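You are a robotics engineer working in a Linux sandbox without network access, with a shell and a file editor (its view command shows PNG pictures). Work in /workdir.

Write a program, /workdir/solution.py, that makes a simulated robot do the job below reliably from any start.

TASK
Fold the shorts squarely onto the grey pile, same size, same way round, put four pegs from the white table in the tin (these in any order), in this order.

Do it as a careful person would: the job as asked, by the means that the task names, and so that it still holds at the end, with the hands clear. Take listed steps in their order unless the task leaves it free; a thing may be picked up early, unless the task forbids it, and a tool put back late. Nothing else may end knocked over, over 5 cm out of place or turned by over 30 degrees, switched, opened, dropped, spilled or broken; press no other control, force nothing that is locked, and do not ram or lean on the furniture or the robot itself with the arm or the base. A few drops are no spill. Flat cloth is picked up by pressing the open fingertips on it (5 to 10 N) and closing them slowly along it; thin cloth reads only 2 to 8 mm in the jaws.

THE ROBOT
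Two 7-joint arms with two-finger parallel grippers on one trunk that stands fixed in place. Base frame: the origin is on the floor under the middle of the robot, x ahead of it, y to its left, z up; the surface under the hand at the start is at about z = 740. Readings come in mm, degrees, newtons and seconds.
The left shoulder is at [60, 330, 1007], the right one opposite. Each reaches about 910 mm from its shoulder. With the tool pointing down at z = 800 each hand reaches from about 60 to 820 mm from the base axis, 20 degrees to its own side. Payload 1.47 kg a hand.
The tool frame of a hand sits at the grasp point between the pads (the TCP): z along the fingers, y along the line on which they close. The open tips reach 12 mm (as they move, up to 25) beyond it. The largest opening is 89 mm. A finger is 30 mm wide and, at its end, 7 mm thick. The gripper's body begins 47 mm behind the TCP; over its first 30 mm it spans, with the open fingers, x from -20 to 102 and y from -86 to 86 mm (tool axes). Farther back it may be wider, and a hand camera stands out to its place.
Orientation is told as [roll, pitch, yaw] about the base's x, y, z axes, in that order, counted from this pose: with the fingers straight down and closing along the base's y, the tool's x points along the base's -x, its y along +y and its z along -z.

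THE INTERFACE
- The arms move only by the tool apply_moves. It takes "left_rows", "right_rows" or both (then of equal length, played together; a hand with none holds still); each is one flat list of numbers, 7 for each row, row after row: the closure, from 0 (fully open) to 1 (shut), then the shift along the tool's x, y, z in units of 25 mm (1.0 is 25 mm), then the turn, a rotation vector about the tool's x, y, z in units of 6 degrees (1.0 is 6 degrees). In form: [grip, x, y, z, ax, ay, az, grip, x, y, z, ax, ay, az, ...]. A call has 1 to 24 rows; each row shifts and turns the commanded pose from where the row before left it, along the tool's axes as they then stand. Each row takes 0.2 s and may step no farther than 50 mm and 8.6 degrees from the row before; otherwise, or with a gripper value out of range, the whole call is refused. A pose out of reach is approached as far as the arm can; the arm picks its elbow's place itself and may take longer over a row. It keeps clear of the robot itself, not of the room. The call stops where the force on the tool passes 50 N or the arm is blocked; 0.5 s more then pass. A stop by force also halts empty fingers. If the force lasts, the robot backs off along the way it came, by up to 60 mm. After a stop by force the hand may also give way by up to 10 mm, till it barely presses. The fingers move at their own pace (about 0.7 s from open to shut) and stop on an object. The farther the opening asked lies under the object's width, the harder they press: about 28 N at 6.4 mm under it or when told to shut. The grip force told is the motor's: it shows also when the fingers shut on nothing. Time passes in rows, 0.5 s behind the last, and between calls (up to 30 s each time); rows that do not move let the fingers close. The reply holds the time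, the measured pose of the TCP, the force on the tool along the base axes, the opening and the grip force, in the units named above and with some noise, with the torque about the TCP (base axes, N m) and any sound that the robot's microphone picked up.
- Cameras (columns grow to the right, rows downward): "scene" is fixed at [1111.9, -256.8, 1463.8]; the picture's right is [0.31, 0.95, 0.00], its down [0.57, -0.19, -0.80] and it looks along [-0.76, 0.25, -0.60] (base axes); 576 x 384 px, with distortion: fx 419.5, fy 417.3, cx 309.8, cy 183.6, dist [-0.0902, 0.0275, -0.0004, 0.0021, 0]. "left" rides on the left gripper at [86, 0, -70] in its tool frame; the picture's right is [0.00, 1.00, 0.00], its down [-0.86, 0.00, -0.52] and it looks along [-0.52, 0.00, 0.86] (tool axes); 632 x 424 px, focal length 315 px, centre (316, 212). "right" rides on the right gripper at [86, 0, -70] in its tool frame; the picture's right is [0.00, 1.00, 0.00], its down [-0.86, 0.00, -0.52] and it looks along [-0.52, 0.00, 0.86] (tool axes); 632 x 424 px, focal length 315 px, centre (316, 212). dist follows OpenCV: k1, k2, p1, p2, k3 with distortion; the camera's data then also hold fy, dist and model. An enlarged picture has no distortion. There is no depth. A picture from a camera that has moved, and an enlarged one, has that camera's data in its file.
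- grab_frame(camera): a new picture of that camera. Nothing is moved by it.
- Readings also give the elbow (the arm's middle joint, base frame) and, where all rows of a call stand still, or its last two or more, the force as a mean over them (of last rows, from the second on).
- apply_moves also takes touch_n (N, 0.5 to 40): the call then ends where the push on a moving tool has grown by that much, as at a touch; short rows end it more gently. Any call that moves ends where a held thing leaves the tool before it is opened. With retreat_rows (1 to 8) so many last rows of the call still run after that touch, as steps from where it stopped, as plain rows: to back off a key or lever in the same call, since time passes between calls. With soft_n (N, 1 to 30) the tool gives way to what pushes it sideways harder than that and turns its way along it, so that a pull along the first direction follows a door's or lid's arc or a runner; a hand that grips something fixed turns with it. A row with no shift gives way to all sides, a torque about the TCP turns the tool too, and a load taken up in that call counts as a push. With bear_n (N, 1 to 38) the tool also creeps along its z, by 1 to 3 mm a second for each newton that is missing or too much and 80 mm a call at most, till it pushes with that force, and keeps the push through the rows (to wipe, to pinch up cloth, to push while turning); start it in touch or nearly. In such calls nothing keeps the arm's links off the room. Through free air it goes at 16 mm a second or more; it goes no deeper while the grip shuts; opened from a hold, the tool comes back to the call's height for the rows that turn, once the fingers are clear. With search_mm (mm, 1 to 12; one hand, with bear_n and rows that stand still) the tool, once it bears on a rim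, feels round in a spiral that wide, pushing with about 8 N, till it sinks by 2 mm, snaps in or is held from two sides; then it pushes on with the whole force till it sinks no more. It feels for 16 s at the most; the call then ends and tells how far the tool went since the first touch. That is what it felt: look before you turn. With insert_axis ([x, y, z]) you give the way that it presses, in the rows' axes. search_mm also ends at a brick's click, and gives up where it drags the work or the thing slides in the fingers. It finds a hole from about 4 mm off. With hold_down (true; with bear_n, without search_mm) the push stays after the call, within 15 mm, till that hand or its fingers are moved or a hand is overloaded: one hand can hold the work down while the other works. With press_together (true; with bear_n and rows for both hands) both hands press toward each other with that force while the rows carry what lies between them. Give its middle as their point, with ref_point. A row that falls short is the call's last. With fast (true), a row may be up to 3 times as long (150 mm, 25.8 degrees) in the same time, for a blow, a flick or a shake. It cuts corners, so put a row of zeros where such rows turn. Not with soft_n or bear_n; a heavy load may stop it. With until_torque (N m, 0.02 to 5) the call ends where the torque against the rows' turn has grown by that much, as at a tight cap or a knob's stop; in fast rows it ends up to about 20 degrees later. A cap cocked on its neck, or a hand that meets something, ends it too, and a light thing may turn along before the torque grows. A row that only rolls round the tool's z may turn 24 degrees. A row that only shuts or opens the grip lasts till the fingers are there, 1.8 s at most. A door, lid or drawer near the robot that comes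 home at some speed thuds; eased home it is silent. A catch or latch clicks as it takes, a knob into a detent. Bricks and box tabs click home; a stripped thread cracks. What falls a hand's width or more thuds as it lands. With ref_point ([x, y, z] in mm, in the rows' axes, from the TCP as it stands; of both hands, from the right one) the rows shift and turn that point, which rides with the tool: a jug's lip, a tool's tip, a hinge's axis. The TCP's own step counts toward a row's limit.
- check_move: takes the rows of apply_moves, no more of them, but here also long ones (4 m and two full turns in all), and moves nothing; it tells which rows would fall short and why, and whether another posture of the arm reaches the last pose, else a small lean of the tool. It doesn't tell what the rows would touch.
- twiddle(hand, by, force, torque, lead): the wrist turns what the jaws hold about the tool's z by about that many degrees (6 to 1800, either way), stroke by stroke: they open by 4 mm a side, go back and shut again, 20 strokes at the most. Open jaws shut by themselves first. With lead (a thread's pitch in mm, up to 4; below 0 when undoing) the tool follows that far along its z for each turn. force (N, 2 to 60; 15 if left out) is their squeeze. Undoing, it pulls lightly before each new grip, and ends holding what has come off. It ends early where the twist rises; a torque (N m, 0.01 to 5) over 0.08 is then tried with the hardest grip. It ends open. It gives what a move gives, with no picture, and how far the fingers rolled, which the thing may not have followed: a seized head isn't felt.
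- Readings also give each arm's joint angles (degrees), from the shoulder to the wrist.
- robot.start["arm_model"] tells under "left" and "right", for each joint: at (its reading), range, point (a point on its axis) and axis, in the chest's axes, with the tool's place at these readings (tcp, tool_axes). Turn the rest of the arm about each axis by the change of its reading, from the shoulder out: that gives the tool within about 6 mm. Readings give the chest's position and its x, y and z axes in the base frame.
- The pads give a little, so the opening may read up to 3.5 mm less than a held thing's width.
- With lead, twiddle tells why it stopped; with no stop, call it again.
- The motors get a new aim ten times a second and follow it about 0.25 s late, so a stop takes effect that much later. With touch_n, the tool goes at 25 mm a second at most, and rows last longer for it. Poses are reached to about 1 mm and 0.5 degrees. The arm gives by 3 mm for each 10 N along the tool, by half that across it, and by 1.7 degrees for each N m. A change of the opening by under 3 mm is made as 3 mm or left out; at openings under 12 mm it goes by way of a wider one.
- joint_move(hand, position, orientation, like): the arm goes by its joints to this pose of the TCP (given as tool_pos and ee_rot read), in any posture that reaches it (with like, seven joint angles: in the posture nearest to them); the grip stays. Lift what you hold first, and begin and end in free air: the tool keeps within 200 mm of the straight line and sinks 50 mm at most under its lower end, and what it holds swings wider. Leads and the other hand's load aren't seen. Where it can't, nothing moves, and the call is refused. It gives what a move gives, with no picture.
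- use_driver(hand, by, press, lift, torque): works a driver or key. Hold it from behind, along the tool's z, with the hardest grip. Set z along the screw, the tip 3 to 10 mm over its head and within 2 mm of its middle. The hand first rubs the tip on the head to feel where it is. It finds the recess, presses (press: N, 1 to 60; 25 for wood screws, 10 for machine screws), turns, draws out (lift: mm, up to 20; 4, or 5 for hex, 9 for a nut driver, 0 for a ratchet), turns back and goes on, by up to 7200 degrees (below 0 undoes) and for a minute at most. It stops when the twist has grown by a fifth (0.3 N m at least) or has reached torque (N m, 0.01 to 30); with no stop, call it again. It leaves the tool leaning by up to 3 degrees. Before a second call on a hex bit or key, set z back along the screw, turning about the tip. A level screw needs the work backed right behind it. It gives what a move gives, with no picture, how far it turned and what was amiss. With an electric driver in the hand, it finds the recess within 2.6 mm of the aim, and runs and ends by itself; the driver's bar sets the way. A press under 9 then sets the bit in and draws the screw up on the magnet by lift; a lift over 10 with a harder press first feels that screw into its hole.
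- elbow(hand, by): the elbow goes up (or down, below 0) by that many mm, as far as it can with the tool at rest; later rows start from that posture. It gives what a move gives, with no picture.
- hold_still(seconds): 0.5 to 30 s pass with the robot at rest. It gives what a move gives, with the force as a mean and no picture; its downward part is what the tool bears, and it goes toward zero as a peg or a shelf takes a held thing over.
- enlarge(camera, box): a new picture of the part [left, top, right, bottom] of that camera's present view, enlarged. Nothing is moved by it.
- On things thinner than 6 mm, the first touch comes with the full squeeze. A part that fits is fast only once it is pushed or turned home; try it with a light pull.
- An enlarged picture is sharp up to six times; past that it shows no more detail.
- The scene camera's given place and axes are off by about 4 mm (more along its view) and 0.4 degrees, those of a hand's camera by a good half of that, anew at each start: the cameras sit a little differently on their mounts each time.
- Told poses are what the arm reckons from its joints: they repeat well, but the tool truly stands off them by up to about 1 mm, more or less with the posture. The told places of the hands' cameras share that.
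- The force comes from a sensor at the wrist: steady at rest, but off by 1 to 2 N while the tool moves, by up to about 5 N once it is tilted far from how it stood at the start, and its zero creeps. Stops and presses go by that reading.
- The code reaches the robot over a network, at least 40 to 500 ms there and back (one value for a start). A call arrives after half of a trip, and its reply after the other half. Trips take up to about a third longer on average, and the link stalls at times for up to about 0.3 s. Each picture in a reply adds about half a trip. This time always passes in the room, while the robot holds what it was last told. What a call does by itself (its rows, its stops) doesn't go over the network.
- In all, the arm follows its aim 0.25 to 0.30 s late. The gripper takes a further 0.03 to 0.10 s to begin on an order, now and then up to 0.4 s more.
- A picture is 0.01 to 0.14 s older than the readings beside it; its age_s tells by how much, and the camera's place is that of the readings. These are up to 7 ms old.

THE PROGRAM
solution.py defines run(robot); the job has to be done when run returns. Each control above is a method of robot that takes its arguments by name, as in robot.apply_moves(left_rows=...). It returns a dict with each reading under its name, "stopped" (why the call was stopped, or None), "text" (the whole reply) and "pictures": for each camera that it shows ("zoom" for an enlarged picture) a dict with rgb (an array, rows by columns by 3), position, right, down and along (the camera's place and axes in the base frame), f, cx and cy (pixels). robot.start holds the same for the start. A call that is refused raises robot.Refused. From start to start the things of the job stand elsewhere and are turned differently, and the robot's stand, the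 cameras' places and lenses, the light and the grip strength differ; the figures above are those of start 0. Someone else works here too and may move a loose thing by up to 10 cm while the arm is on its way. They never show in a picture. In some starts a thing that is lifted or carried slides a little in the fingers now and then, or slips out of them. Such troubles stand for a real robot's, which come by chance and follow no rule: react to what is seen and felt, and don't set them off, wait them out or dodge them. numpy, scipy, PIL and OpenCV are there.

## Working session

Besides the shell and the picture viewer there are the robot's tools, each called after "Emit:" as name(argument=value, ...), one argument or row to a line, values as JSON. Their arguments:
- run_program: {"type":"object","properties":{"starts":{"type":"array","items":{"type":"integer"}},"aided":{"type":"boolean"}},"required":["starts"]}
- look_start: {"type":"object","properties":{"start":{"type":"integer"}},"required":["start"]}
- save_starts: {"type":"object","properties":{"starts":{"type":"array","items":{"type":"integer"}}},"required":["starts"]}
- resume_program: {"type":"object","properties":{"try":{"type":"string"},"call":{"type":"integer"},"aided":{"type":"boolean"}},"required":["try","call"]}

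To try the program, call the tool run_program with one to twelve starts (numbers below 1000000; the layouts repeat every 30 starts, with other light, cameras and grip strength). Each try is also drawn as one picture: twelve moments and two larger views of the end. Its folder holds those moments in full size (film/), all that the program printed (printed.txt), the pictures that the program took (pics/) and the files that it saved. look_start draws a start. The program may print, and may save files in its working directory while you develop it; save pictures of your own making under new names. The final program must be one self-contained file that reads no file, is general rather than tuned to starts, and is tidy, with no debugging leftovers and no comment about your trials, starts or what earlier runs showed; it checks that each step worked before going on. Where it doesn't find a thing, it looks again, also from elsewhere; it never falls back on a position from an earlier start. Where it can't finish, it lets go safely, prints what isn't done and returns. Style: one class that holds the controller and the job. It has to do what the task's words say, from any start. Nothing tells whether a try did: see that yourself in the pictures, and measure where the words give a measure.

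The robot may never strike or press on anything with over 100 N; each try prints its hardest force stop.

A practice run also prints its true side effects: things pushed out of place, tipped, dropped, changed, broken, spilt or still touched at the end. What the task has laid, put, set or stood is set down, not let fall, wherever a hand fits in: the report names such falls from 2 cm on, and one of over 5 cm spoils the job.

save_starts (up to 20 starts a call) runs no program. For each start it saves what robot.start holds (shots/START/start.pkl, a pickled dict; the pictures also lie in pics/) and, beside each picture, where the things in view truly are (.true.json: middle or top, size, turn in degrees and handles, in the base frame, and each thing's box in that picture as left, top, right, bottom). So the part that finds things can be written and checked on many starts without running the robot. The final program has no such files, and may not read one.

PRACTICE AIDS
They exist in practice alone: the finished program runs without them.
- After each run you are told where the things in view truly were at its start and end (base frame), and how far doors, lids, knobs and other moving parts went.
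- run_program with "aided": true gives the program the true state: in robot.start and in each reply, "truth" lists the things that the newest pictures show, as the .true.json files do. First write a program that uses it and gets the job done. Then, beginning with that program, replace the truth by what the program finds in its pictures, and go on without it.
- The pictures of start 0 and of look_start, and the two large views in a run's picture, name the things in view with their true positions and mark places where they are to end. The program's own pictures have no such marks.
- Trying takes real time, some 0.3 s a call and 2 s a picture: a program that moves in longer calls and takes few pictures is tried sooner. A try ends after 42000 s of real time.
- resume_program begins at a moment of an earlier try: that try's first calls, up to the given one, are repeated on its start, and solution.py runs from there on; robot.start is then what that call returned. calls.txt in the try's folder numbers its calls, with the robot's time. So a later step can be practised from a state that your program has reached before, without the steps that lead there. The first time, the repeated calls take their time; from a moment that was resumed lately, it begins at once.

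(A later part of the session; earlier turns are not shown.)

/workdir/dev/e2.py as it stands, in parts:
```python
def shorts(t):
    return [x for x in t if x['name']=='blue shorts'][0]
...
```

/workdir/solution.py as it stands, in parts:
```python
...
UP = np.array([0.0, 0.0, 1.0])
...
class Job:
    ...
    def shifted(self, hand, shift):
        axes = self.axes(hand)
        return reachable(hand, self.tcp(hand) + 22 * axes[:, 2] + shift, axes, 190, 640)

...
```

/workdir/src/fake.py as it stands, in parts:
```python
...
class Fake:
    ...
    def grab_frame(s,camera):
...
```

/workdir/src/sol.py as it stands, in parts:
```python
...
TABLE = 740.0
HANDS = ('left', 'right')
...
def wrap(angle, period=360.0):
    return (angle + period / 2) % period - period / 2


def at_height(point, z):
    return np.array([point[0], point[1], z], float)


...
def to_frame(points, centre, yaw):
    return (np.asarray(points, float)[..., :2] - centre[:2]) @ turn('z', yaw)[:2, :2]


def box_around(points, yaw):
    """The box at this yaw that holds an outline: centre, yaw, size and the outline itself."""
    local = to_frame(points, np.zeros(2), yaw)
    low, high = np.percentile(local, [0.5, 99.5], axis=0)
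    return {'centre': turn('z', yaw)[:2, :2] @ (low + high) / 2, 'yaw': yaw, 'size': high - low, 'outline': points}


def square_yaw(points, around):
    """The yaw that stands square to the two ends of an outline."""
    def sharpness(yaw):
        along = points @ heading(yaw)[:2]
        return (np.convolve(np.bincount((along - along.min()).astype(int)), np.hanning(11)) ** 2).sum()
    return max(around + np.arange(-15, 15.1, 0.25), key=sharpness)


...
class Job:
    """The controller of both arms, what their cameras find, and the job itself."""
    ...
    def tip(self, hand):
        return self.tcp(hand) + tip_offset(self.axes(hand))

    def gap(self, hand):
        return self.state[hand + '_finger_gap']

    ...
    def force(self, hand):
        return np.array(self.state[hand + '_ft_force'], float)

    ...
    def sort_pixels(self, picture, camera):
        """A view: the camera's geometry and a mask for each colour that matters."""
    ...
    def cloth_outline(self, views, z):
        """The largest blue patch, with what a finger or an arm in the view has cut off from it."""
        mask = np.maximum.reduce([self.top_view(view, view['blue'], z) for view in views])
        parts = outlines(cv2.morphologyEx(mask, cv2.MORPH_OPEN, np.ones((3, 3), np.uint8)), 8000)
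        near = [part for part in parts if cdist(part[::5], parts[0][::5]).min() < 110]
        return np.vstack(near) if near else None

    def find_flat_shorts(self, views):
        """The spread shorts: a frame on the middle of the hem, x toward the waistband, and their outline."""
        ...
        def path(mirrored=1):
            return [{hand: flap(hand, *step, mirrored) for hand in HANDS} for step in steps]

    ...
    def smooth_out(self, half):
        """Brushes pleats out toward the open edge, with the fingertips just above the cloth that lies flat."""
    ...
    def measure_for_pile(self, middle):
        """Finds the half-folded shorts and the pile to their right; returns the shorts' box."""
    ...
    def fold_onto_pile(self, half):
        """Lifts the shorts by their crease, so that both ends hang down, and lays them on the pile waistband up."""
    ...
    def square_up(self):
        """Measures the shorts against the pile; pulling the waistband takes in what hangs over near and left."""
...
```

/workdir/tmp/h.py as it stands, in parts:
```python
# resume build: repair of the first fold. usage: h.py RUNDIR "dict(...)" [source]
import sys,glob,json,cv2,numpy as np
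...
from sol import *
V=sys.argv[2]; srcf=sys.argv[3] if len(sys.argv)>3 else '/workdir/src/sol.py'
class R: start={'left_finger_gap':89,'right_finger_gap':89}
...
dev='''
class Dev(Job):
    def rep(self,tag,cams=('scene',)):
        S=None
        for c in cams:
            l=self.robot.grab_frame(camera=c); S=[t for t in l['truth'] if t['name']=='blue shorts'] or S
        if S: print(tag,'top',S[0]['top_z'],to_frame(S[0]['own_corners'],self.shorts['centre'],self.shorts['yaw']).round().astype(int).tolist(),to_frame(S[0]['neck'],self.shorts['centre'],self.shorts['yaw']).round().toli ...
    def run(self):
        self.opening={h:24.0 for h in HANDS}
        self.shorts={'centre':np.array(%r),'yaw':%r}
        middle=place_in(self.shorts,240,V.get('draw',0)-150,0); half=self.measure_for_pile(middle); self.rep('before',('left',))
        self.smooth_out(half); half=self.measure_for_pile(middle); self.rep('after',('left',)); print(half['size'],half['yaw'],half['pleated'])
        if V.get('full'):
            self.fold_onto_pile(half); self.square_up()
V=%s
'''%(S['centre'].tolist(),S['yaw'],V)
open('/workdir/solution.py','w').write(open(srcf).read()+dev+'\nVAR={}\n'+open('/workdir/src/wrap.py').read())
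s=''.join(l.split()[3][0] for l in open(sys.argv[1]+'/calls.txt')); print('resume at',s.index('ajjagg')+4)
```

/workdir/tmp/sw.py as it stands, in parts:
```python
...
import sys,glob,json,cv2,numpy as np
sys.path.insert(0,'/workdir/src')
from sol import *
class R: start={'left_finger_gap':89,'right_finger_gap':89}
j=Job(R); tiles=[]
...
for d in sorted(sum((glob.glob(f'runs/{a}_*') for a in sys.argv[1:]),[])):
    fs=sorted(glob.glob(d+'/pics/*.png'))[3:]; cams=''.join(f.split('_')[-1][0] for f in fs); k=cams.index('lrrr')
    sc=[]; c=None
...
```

View /workdir/tmp/a.png

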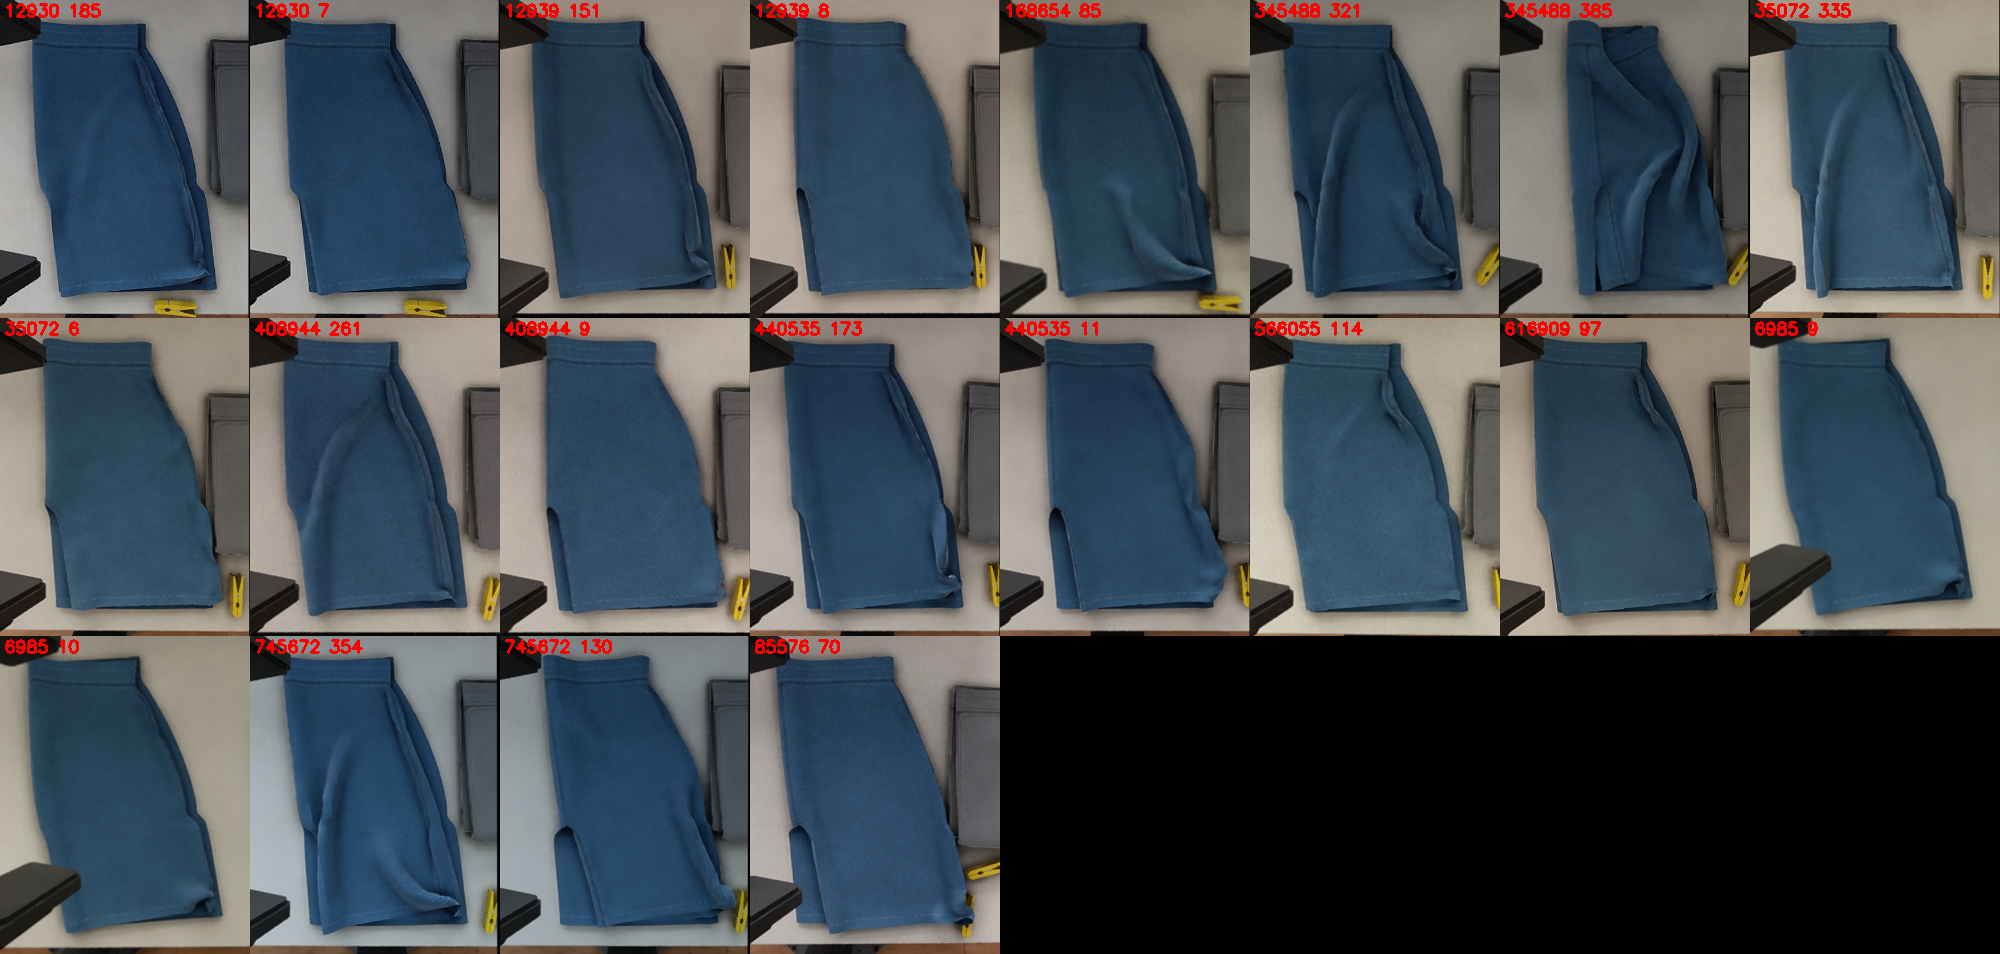

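View /workdir/runs/094_start345488/film.png

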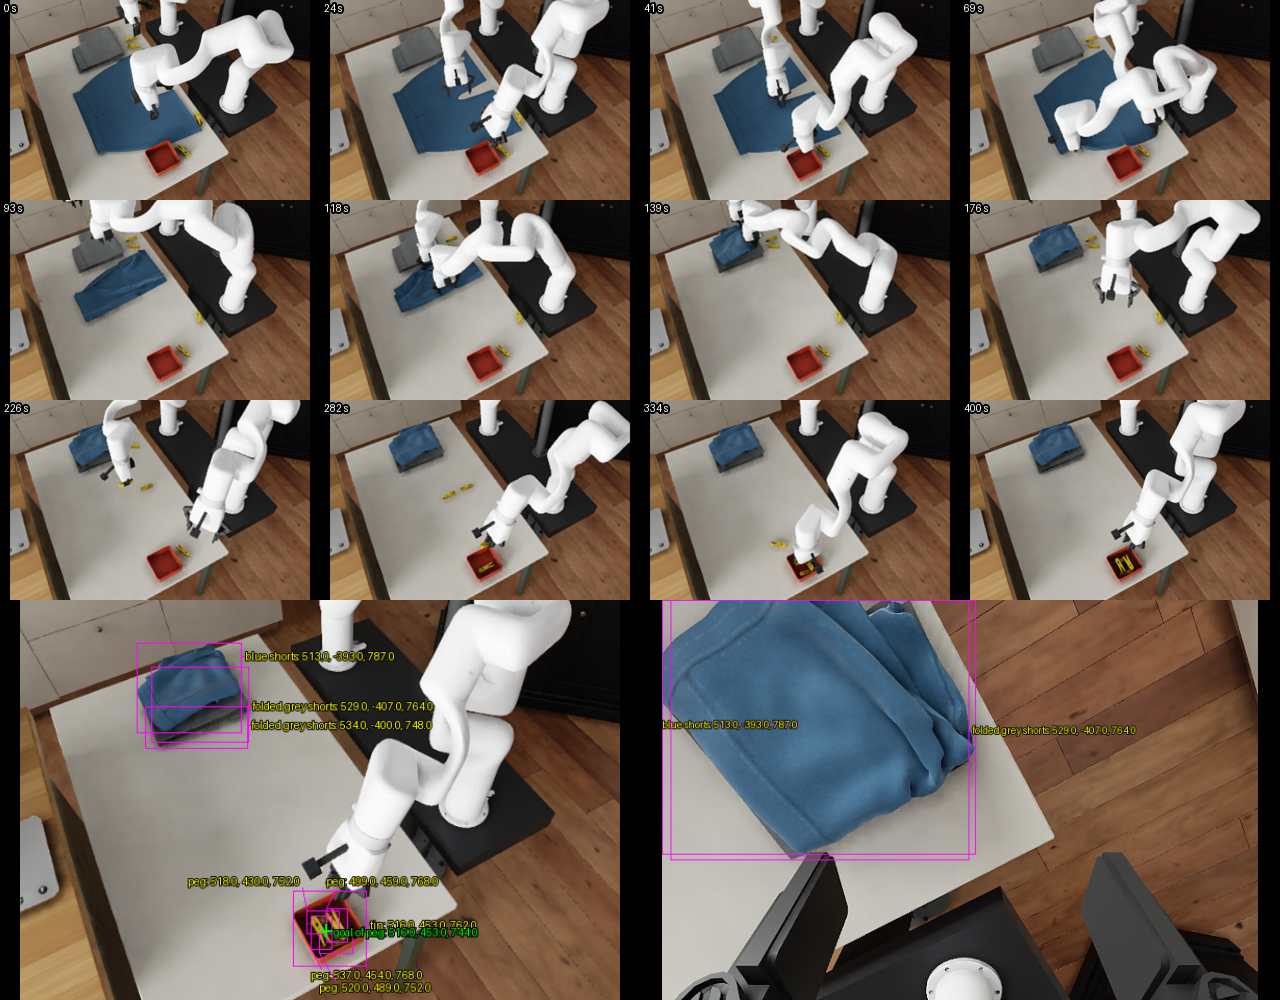

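```bash
cd /workdir; cat src/wrap.py; cat > tmp/h2.py <<'E'
# resume build: the sweep, watched. usage: h2.py RUNDIR "dict(...)" [source]
import sys,glob,json,cv2,numpy as np
sys.path.insert(0,'/workdir/src')
from sol import *
V=sys.argv[2]; srcf=sys.argv[3] if len(sys.argv)>3 else '/workdir/src/sol.py'
class R: start={'left_finger_gap':89,'right_finger_gap':89}
j=Job(R)
def load(f):
    p=json.load(open(f[:-3]+'json')); p['rgb']=cv2.imread(f)[...,::-1].copy(); return p
fs=sorted(glob.glob(sys.argv[1]+'/pics/*.png'))[3:]; cams=''.join(f.split('_')[-1][0] for f in fs)
S=None
for i in range(cams.index('lrrr')):
    if cams[i:i+2]=='lr':
        s=j.find_flat_shorts([j.sort_pixels(load(fs[i]),'left'),j.sort_pixels(load(fs[i+1]),'right')])
        if s['whole']: S=s; k=i+2
views=[j.sort_pixels(load(fs[k]),'left'),j.sort_pixels(load(fs[k+1]),'right')]
o=j.cloth_outline(views,TABLE+10); yaw=(S['yaw']+square_yaw(o,S['yaw']))/2; H=box_around(o,yaw)
dev='''
class Dev(Job):
    def rep(self,tag,cams=('scene',)):
        S=None
        for c in cams:
            l=self.robot.grab_frame(camera=c); S=[t for t in l['truth'] if t['name']=='blue shorts'] or S
        if S: print(tag,'top',S[0]['top_z'],to_frame(S[0]['own_corners'],self.shorts['centre'],self.shorts['yaw']).round().astype(int).tolist(),to_frame(S[0]['neck'],self.shorts['centre'],self.shorts['yaw']).round().tolist(),[self.gap(h) for h in HANDS])
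    def go(self,*a,**k):
        r=Job.go(self,*a,**k)
        if getattr(self,'watch',0):
            print('go',r,self.state['stopped'],[(self.tip(h).round().tolist(),self.force(h).round(1).tolist()) for h in HANDS])
            self.rep('step',V.get('cams',('scene',)))
        return r
    def run(self):
        self.shorts={'centre':np.array(%r),'yaw':%r}
        half=box_around(np.array(%r),%r); middle=at_height(half['centre'],0)
        self.watch=V.get('watch',0); self.smooth_out(half); self.watch=0
        half=self.measure_for_pile(middle); self.rep('after',('left',)); print(half['size'],half['yaw'],half['pleated'])
        if V.get('full'):
            self.fold_onto_pile(half); self.square_up()
V=%s
'''%(S['centre'].tolist(),S['yaw'],o.astype(int).tolist(),float(yaw),V)
open('/workdir/solution.py','w').write(open(srcf).read()+dev+'\nVAR={}\n'+open('/workdir/src/wrap.py').read())
s=''.join(l.split()[3][0] for l in open(sys.argv[1]+'/calls.txt')); print('resume at',s.index('ajjagg')+6)
E
python tmp/h2.py runs/094_start345488 "dict(watch=1,cams=('scene','left','right'))"
```

```text
# ======== development wrapper
import pickle, time, traceback
class Proxy:
    def __init__(s, r):
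        s.r=r; s.start=r.start; s.Refused=r.Refused; s.f=open('log.txt','w'); s.n=0; s.tag=''
    def log(s,*a): print(*a,file=s.f,flush=True)
    def __getattr__(s,name):
        fn=getattr(s.r,name)
        def call(**kw):
            s.n+=1
            who='>'.join(f.name for f in traceback.extract_stack()[:-1] if 'solution' in f.filename and f.name not in ('run','go','look','swing','travel','<listcomp>','<dictcomp>','inner'))[-40:]
            try: l=fn(**kw)
            except s.Refused as e: s.log(f'[{s.n}] {who} REFUSED',e); raise
            if name=='grab_frame':
                pickle.dump((l['pictures'][kw['camera']],l.get('truth'),s.last.get(kw['camera']+'_finger_gap') if hasattr(s,'last') and isinstance(s.last,dict) else 89),open(f"{who.split('>')[-1]}_{kw['camera']}_{s.n}.pkl",'wb'))
                s.log(f'[{s.n}] {who} pic',kw['camera'])
                for S in l.get('truth') or []:
                    if S['name']=='blue shorts': s.log('      T shorts',np.array(S['own_corners']).astype(int).tolist(),S['neck'],S['top_z'])
                    elif S['name'] in('tin','peg','folded grey shorts'): s.log('      T',S['name'][:6],S['centre'],S['yaw'],S['tilt'])
                return l
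            if 'left_tool_pos' not in l: s.log(f'[{s.n}] {who} {name}',l['text'][:300]); return l
            s.last=l
            hs=[h for h in HANDS if h+'_rows' in kw or kw.get('hand')==h]
            def tip(h):
                R=Rotation.from_euler('xyz',l[h+'_ee_rot'],degrees=True).as_matrix()@TOOL_DOWN
                return np.round(np.array(l[h+'_tool_pos'])+tip_offset(R)).astype(int).tolist()
            s.log(f"[{s.n}] {who} {'JM ' if name=='joint_move' else ''}t={l['time']:.1f}",(l['stopped'] or '')[:90],*[f"| {h[0]} {tip(h)} f={np.round(l[h+'_ft_force']).astype(int).tolist()} gap={l[h+'_finger_gap']} q={np.round(l[h+'_joint angles']).astype(int).tolist()}".replace(', ',',') for h in hs],*[f'!! {k[:11]}: {str(v)[:120]}' for k,v in l.items() if 'reach' in k or 'sound' in k or 'heard' in k])
            return l
        return call
    last=None
def brief(v):
    if isinstance(v,dict): return {k:brief(x) for k,x in v.items() if k not in('outline',)}
    if isinstance(v,(list,tuple)): return [brief(x) for x in v]
    if isinstance(v,np.ndarray): return np.round(v,1).tolist()
    return round(float(v),1) if isinstance(v,(float,np.floating)) else v
def traced(cls,names):
    for n in names:
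        if not hasattr(cls,n): continue
        def mk(n,f):
            def inner(self,*a,**k):
                r=f(self,*a,**k); self.robot.log('   =',n,brief(r)); return r
            return inner
        setattr(cls,n,mk(n,getattr(cls,n)))
def run(robot):
    p=Proxy(robot); st,v=VAR.get(tuple(robot.start['left_tool_pos'][:2]),(None,{})); p.log('start',st,v)
    cls=type('D',(Dev if 'Dev' in globals() else Job,),{'V':v})
    traced(cls,['find_flat_shorts','find_tin','find_pile','corner_grip','side_grip','touches_tin','measure_for_pile','loose_pegs','misfit','pick_peg','set_down','take_crease'])
    cls(p).run()
resume at 40
```

Emit:
resume_program(
  try="094_start345488",
  call=40,
  aided=true,
)

```text
start 345488: the program ran to its end; ended at 117 s after 18 calls; force stops 0; side effects: none; picture: runs/095_start345488/film.png
truly, at the start (base frame, mm): blue shorts middle [513.0, 70.0, 742.0], its own corners (two of the hem, then the upper outer ends) [[276.0, 388.0, 744.0], [275.0, -248.0, 745.0], [755.0, -129.0, 746.0], [754.0, 265.0, 750.0]], the middle of its top edge [755.0, 70.0, 742.0], 100% lying open; peg middle [324.0, -290.0, 748.0], turned -34.0 degrees; peg tin top [510.0, 427.0, 744.0], turned -90.0 degrees; peg middle [410.0, 436.0, 748.0], turned -74.0 degrees; peg middle [310.0, -358.0, 748.0], turned 179.0 degrees; peg middle [254.0, 323.0, 748.0], turned 78.0 degrees; tin middle [510.0, 427.0, 763.0], turned -90.0 degrees
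truly, at the end (base frame, mm): blue shorts middle [515.0, -70.0, 746.0], its own corners (two of the hem, then the upper outer ends) [[315.0, -256.0, 750.0], [279.0, -243.0, 743.0], [754.0, -119.0, 742.0], [750.0, -120.0, 749.0]], the middle of its top edge [751.0, 62.0, 765.0], 51% lying open; peg middle [324.0, -290.0, 748.0], turned -34.0 degrees; peg tin top [515.0, 453.0, 744.0], turned -90.0 degrees; peg middle [410.0, 436.0, 748.0], turned -74.0 degrees; peg middle [310.0, -358.0, 748.0], turned 179.0 degrees; peg middle [254.0, 323.0, 748.0], turned 78.0 degrees; folded grey shorts middle [529.0, -407.0, 764.0], turned -90.0 degrees; folded grey shorts middle [534.0, -400.0, 748.0], turned -92.0 degrees
truly, parts that move: kitchen scale tare button slides from 0 (shut) to 2 (open) mm: -0 at the start, -0 to -0 on the way, -0 at the end
go True None [([550.0, -29.0, 772.0], [0.5, -0.1, 0.0]), ([342.0, -69.0, 772.0], [0.1, 0.2, -0.2])]
step top 768.0 [[36, -292], [-7, -317], [469, -193], [459, -177]] [467.0, 5.0] [30.0, 30.4]
go True None [([551.0, -181.0, 749.0], [1.0, 0.5, -0.5]), ([342.0, -223.0, 750.0], [0.4, 0.7, 0.2])]
step top 773.0 [[27, -333], [-7, -317], [469, -194], [465, -195]] [465.0, -16.0] [30.0, 30.4]
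go True None [([551.0, -178.0, 867.0], [1.0, 0.0, -0.5]), ([341.0, -222.0, 866.0], [0.2, -0.2, -0.4])]
step top 770.0 [[29, -330], [-7, -317], [469, -194], [465, -195]] [466.0, -13.0] [30.0, 30.4]
after top 770.0 [[29, -330], [-7, -317], [469, -194], [465, -195]] [466.0, -13.0] [88.4, 88.8]
[487.1741916 322.2896422] 0.49690572990472814 False
```

```bash
cd /workdir; cat runs/095_*/log.txt | grep -v '      T' | cut -c1-300; python - <<'E'
import glob,pickle,cv2,numpy as np
fs=sorted(glob.glob('runs/095_*/*.pkl'),key=lambda f:int(f.split('_')[-1][:-4]))
t=[cv2.resize(pickle.load(open(f,'rb'))[0]['rgb'][...,::-1],(632,424)) for f in fs][:12]
cv2.imwrite('tmp/a.png',np.vstack([np.hstack(t[i:i+3]) for i in range(0,12,3)]))
E
```

```text
start None {}
[1] smooth_out t=97.7  | l [550,-29,772] f=[0,0,0] gap=30.0 q=[18,40,23,92,-19,51,-42] | r [342,-69,772] f=[0,0,0] gap=30.4 q=[-21,6,63,146,-10,31,140]
[2] smooth_out>rep pic scene
[3] smooth_out>rep pic left
[4] smooth_out>rep pic right
[5] smooth_out t=103.3  | l [551,-181,749] f=[1,0,0] gap=30.0 q=[38,67,20,47,-20,69,-36] | r [342,-223,750] f=[0,1,0] gap=30.4 q=[-26,-10,51,162,19,25,97]
[6] smooth_out>rep pic scene
[7] smooth_out>rep pic left
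[8] smooth_out>rep pic right
[9] smooth_out t=106.5  | l [551,-178,867] f=[1,0,0] gap=30.0 q=[36,56,22,49,-18,75,-36] | r [341,-222,866] f=[0,0,0] gap=30.4 q=[-18,-36,39,155,26,56,90]
[10] smooth_out>rep pic scene
[11] smooth_out>rep pic left
[12] smooth_out>rep pic right
[13] measure_for_pile JM t=110.5  | r [556,-361,1073] f=[1,0,0] gap=30.4 q=[-31,6,40,92,-25,88,101]
[14] measure_for_pile JM t=113.3  | l [511,-48,1073] f=[1,0,0] gap=30.0 q=[6,13,32,86,11,69,-56]
[15] measure_for_pile t=114.7  | l [511,-48,1073] f=[1,0,0] gap=88.4 q=[6,13,32,86,11,69,-56] | r [556,-360,1073] f=[1,0,0] gap=88.8 q=[-31,6,40,92,-25,88,101]
[16] measure_for_pile pic left
[17] measure_for_pile pic right
   = find_pile {'centre': [531.0, -411.4], 'yaw': 1.0, 'size': [272.0, 310.0]}
   = measure_for_pile {'centre': [517.4, -96.1], 'yaw': 0.5, 'size': [487.2, 322.3], 'pleated': False}
[18] rep pic left
```

View /workdir/tmp/a.png

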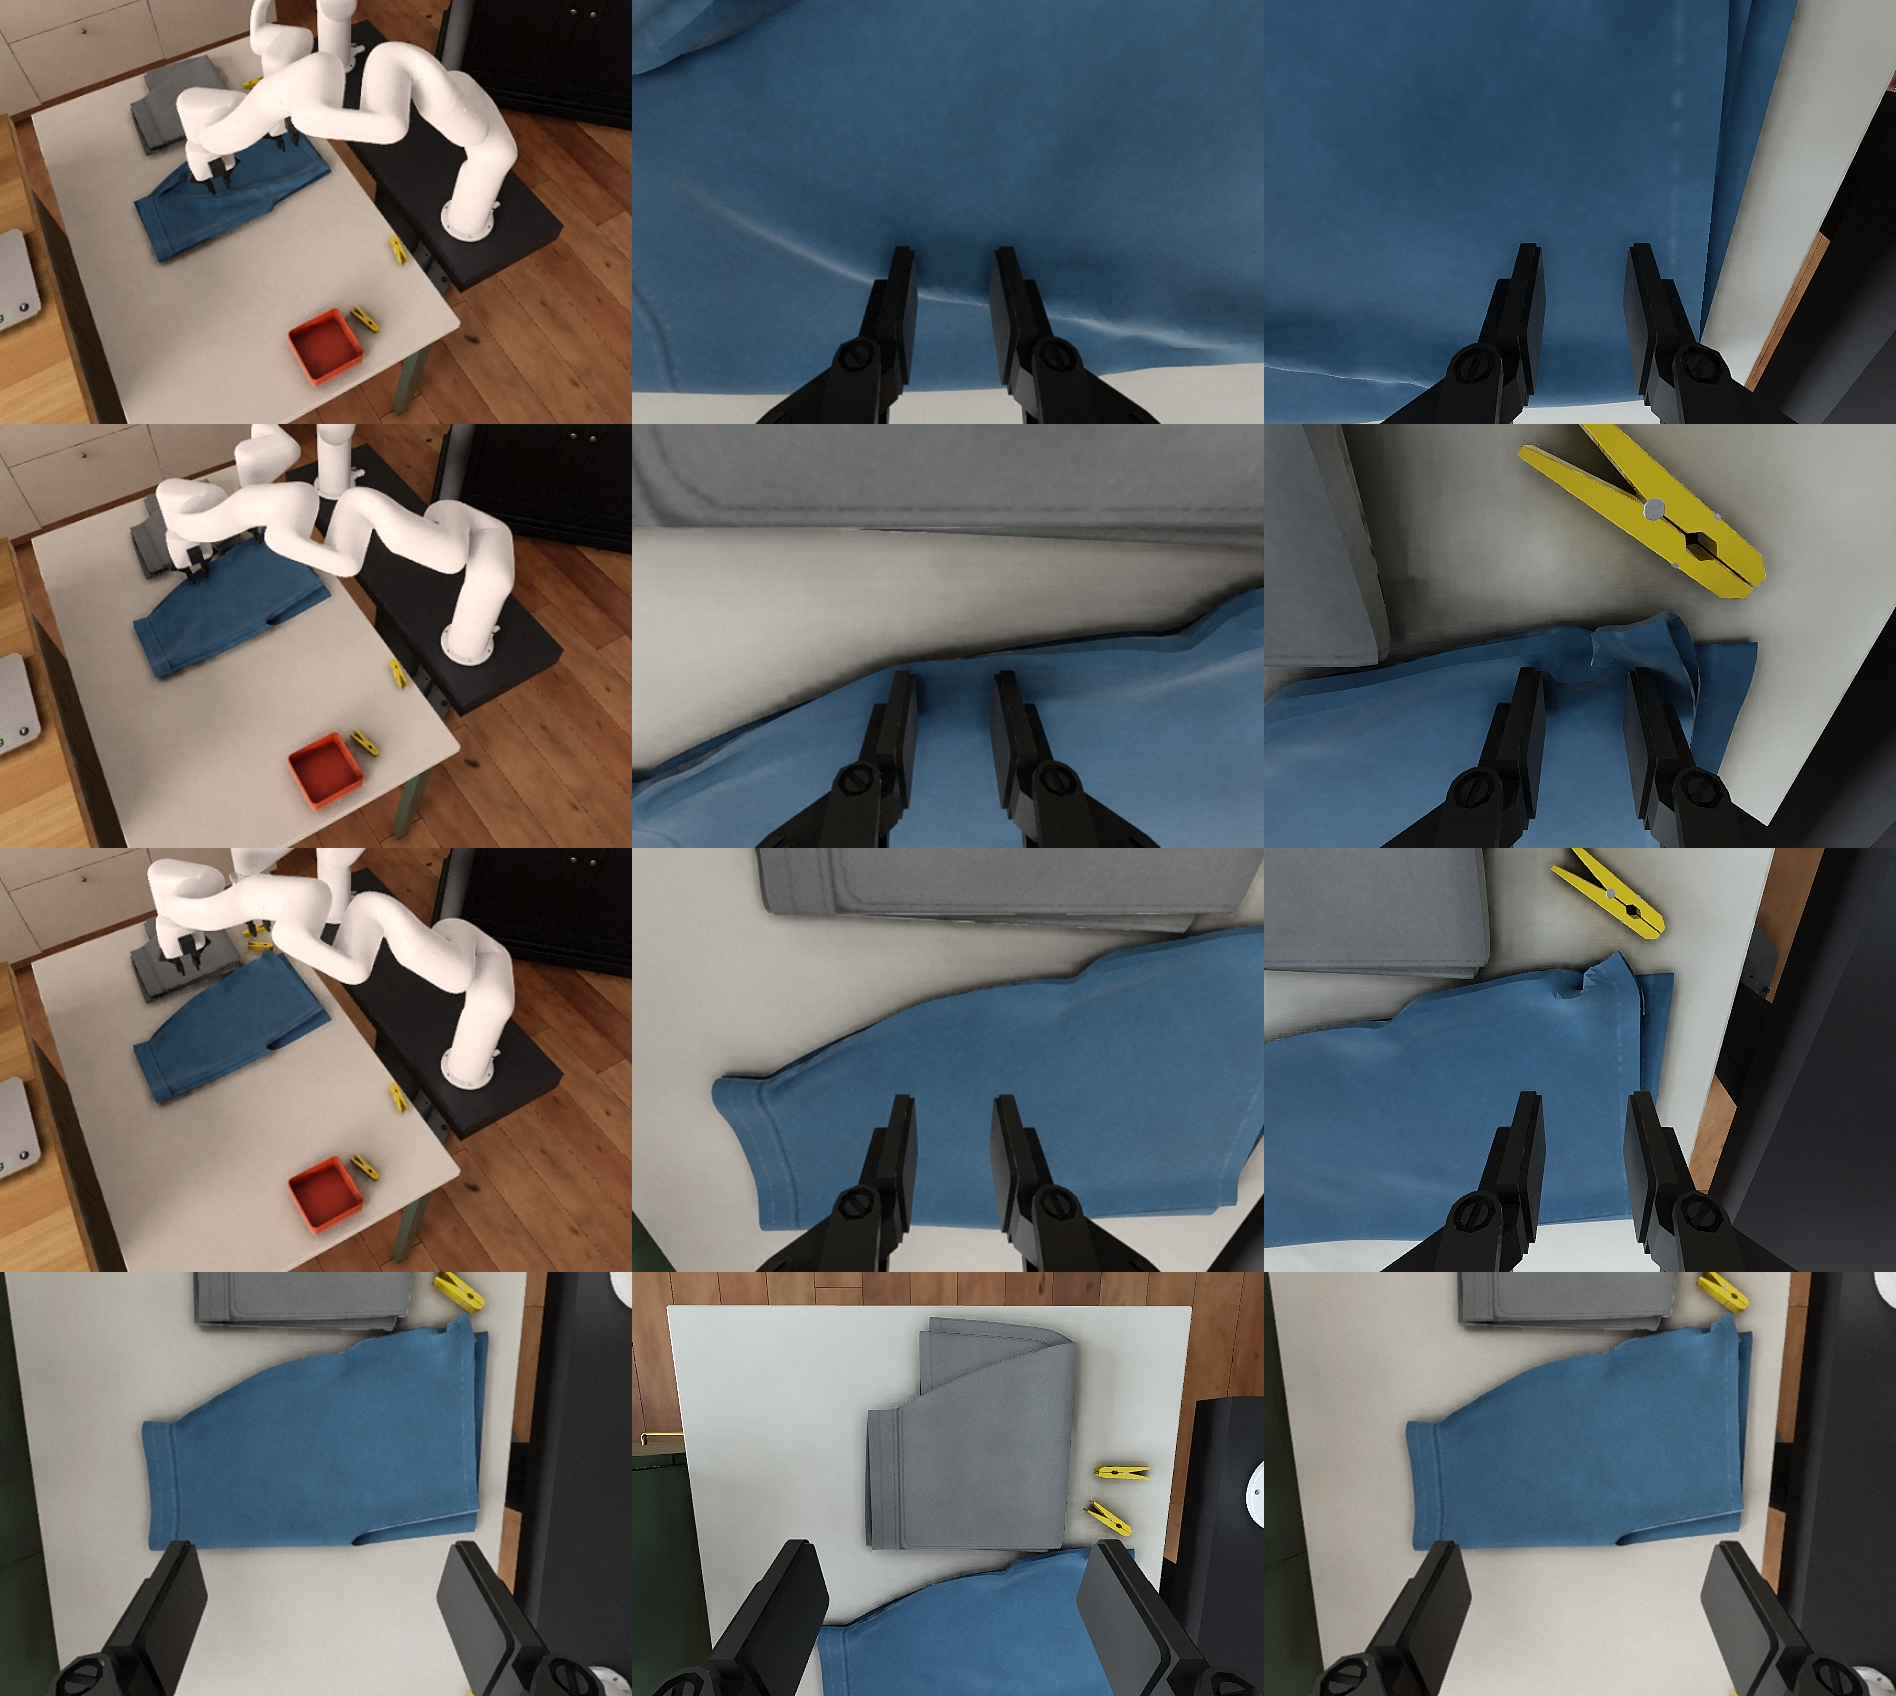

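```bash
cd /workdir; python - <<'E'
s=open('solution.py').read()
s=s.replace("self.watch=V.get('watch',0); self.smooth_out(half); self.watch=0","""self.opening={h:30.0 for h in HANDS}; self.rep('first',V['cams']); print([(self.tip(h).round().tolist(),self.force(h).round(1).tolist()) for h in HANDS])
        self.watch=1
        if self.tip('left')[2]<800: self.go({h:self.shifted(h,117*UP) for h in HANDS})
        self.watch=0""")
open('solution.py','w').write(s)
E
tail -75 solution.py | head -20 | cut -c1-200
```

```text
class Dev(Job):
    def rep(self,tag,cams=('scene',)):
        S=None
        for c in cams:
            l=self.robot.grab_frame(camera=c); S=[t for t in l['truth'] if t['name']=='blue shorts'] or S
        if S: print(tag,'top',S[0]['top_z'],to_frame(S[0]['own_corners'],self.shorts['centre'],self.shorts['yaw']).round().astype(int).tolist(),to_frame(S[0]['neck'],self.shorts['centre'],self.shorts[
    def go(self,*a,**k):
        r=Job.go(self,*a,**k)
        if getattr(self,'watch',0):
            print('go',r,self.state['stopped'],[(self.tip(h).round().tolist(),self.force(h).round(1).tolist()) for h in HANDS])
            self.rep('step',V.get('cams',('scene',)))
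        return r
    def run(self):
        self.shorts={'centre':np.array([285.0, 74.0]),'yaw':0.12190572990472813}
        half=box_around(np.array([[281, -246], [280, -245], [279, -244], [279, -243], [279, -242], [279, -241], [279, -240], [279, -239], [279, -238], [278, -237], [278, -236], [278, -235], [278, -234
        self.opening={h:30.0 for h in HANDS}; self.rep('first',V['cams']); print([(self.tip(h).round().tolist(),self.force(h).round(1).tolist()) for h in HANDS])
        self.watch=1
        if self.tip('left')[2]<800: self.go({h:self.shifted(h,117*UP) for h in HANDS})
        self.watch=0
```

Emit:
resume_program(
  try="094_start345488",
  call=42,
  aided=true,
)

```text
start 345488: the program ran to its end; ended at 115 s after 13 calls; force stops 0; side effects: none; picture: runs/096_start345488/film.png
truly, at the start (base frame, mm): blue shorts middle [513.0, 70.0, 742.0], its own corners (two of the hem, then the upper outer ends) [[276.0, 388.0, 744.0], [275.0, -248.0, 745.0], [755.0, -129.0, 746.0], [754.0, 265.0, 750.0]], the middle of its top edge [755.0, 70.0, 742.0], 100% lying open; peg middle [324.0, -290.0, 748.0], turned -34.0 degrees; peg tin top [510.0, 427.0, 744.0], turned -90.0 degrees; peg middle [410.0, 436.0, 748.0], turned -74.0 degrees; peg middle [310.0, -358.0, 748.0], turned 179.0 degrees; peg middle [254.0, 323.0, 748.0], turned 78.0 degrees; tin middle [510.0, 427.0, 763.0], turned -90.0 degrees
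truly, at the end (base frame, mm): blue shorts middle [514.0, -66.0, 745.0], its own corners (two of the hem, then the upper outer ends) [[320.0, -255.0, 759.0], [279.0, -246.0, 744.0], [754.0, -118.0, 744.0], [748.0, -107.0, 756.0]], the middle of its top edge [749.0, 79.0, 751.0], 51% lying open; peg middle [324.0, -290.0, 748.0], turned -34.0 degrees; peg tin top [515.0, 453.0, 744.0], turned -90.0 degrees; peg middle [410.0, 436.0, 748.0], turned -74.0 degrees; peg middle [310.0, -358.0, 748.0], turned 179.0 degrees; peg middle [254.0, 323.0, 748.0], turned 78.0 degrees; folded grey shorts middle [529.0, -407.0, 764.0], turned -90.0 degrees; folded grey shorts middle [534.0, -400.0, 748.0], turned -92.0 degrees
first top 768.0 [[31, -334], [-7, -320], [469, -193], [463, -182]] [464.0, 3.0] [30.0, 30.4]
[([552.0, -181.0, 751.0], [0.4, -0.3, 0.0]), ([342.0, -222.0, 750.0], [0.6, 1.0, 0.1])]
go True None [([552.0, -179.0, 867.0], [-0.2, -0.4, -0.8]), ([342.0, -223.0, 867.0], [0.1, 0.0, -0.2])]
step top 773.0 [[34, -329], [-7, -320], [469, -193], [463, -182]] [464.0, 4.0] [30.0, 30.4]
after top 773.0 [[34, -329], [-7, -320], [469, -193], [463, -182]] [464.0, 4.0] [88.4, 88.8]
[485.8551318  328.25901933] 0.49690572990472814 False
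```

Emit:
resume_program(
  try="094_start345488",
  call=43,
  aided=true,
)

```text
start 345488: the program ran to its end; ended at 115 s after 10 calls; force stops 0; side effects: none; picture: runs/097_start345488/film.png
truly, at the start (base frame, mm): blue shorts middle [513.0, 70.0, 742.0], its own corners (two of the hem, then the upper outer ends) [[276.0, 388.0, 744.0], [275.0, -248.0, 745.0], [755.0, -129.0, 746.0], [754.0, 265.0, 750.0]], the middle of its top edge [755.0, 70.0, 742.0], 100% lying open; peg middle [324.0, -290.0, 748.0], turned -34.0 degrees; peg tin top [510.0, 427.0, 744.0], turned -90.0 degrees; peg middle [410.0, 436.0, 748.0], turned -74.0 degrees; peg middle [310.0, -358.0, 748.0], turned 179.0 degrees; peg middle [254.0, 323.0, 748.0], turned 78.0 degrees; tin middle [510.0, 427.0, 763.0], turned -90.0 degrees
truly, at the end (base frame, mm): blue shorts middle [514.0, -66.0, 745.0], its own corners (two of the hem, then the upper outer ends) [[320.0, -255.0, 759.0], [279.0, -246.0, 744.0], [754.0, -118.0, 744.0], [748.0, -107.0, 756.0]], the middle of its top edge [749.0, 79.0, 751.0], 51% lying open; peg middle [324.0, -290.0, 748.0], turned -34.0 degrees; peg tin top [515.0, 453.0, 744.0], turned -90.0 degrees; peg middle [410.0, 436.0, 748.0], turned -74.0 degrees; peg middle [310.0, -358.0, 748.0], turned 179.0 degrees; peg middle [254.0, 323.0, 748.0], turned 78.0 degrees; folded grey shorts middle [529.0, -407.0, 764.0], turned -90.0 degrees; folded grey shorts middle [534.0, -400.0, 748.0], turned -92.0 degrees
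first top 772.0 [[34, -329], [-7, -320], [469, -193], [463, -182]] [464.0, 4.0] [30.0, 30.4]
[([551.0, -178.0, 867.0], [0.6, -0.2, 0.0]), ([343.0, -223.0, 866.0], [0.0, 0.1, -0.1])]
after top 772.0 [[34, -329], [-7, -320], [469, -193], [463, -182]] [464.0, 4.0] [88.8, 88.8]
[486.39186641 328.81104576] 0.49690572990472814 False
```

```bash
cd /workdir; cp src/sol_v14.py solution.py; cat runs/09[67]_*/log.txt | grep -v '      T' | cut -c1-300; python - <<'E'
import glob,pickle,cv2,numpy as np
t=[]
for r,n in (('096',6),('097',6)):
    fs=sorted(glob.glob(f'runs/{r}_*/*.pkl'),key=lambda f:int(f.split('_')[-1][:-4]))
    t+=[cv2.resize(pickle.load(open(f,'rb'))[0]['rgb'][...,::-1],(632,424)) for f in fs][:n]
cv2.imwrite('tmp/a.png',np.vstack([np.hstack(t[i:i+3]) for i in range(0,12,3)]))
E
```

```text
start None {}
[1] rep pic scene
[2] rep pic left
[3] rep pic right
[4]  t=104.8  | l [552,-179,867] f=[0,0,-1] gap=30.0 q=[38,58,21,44,-18,79,-37] | r [342,-223,867] f=[0,0,0] gap=30.4 q=[-18,-36,39,155,26,56,90]
[5] rep pic scene
[6] rep pic left
[7] rep pic right
[8] measure_for_pile JM t=108.9  | r [556,-361,1072] f=[1,0,0] gap=30.4 q=[-30,6,39,92,-25,88,101]
[9] measure_for_pile JM t=110.8  | l [511,-48,1073] f=[0,0,0] gap=30.0 q=[7,13,31,86,11,70,-56]
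[10] measure_for_pile t=113.3  | l [511,-49,1072] f=[1,0,0] gap=88.4 q=[7,13,31,86,11,70,-56] | r [556,-361,1072] f=[1,0,0] gap=88.8 q=[-30,5,39,92,-25,88,101]
[11] measure_for_pile pic left
[12] measure_for_pile pic right
   = find_pile {'centre': [531.0, -411.4], 'yaw': 1.0, 'size': [272.0, 310.0]}
   = measure_for_pile {'centre': [514.2, -87.2], 'yaw': 0.5, 'size': [485.9, 328.3], 'pleated': False}
[13] rep pic left
start None {}
[1] rep pic scene
[2] rep pic left
[3] rep pic right
[4] measure_for_pile REFUSED it found no way there; nothing moved
[5] measure_for_pile t=108.7  | r [556,-362,1073] f=[1,0,0] gap=30.4 q=[-37,7,47,92,-26,89,102]
[6] measure_for_pile JM t=110.6  | l [511,-48,1072] f=[0,0,0] gap=30.0 q=[4,14,35,86,10,69,-55]
[7] measure_for_pile t=113.1  | l [511,-48,1072] f=[0,0,0] gap=88.8 q=[4,14,35,86,10,70,-55] | r [555,-362,1073] f=[0,0,0] gap=88.8 q=[-37,6,47,92,-26,88,102]
[8] measure_for_pile pic left
[9] measure_for_pile pic right
   = find_pile {'centre': [531.0, -411.4], 'yaw': 1.0, 'size': [272.0, 310.0]}
   = measure_for_pile {'centre': [514.0, -87.4], 'yaw': 0.5, 'size': [486.4, 328.8], 'pleated': False}
[10] rep pic left
```

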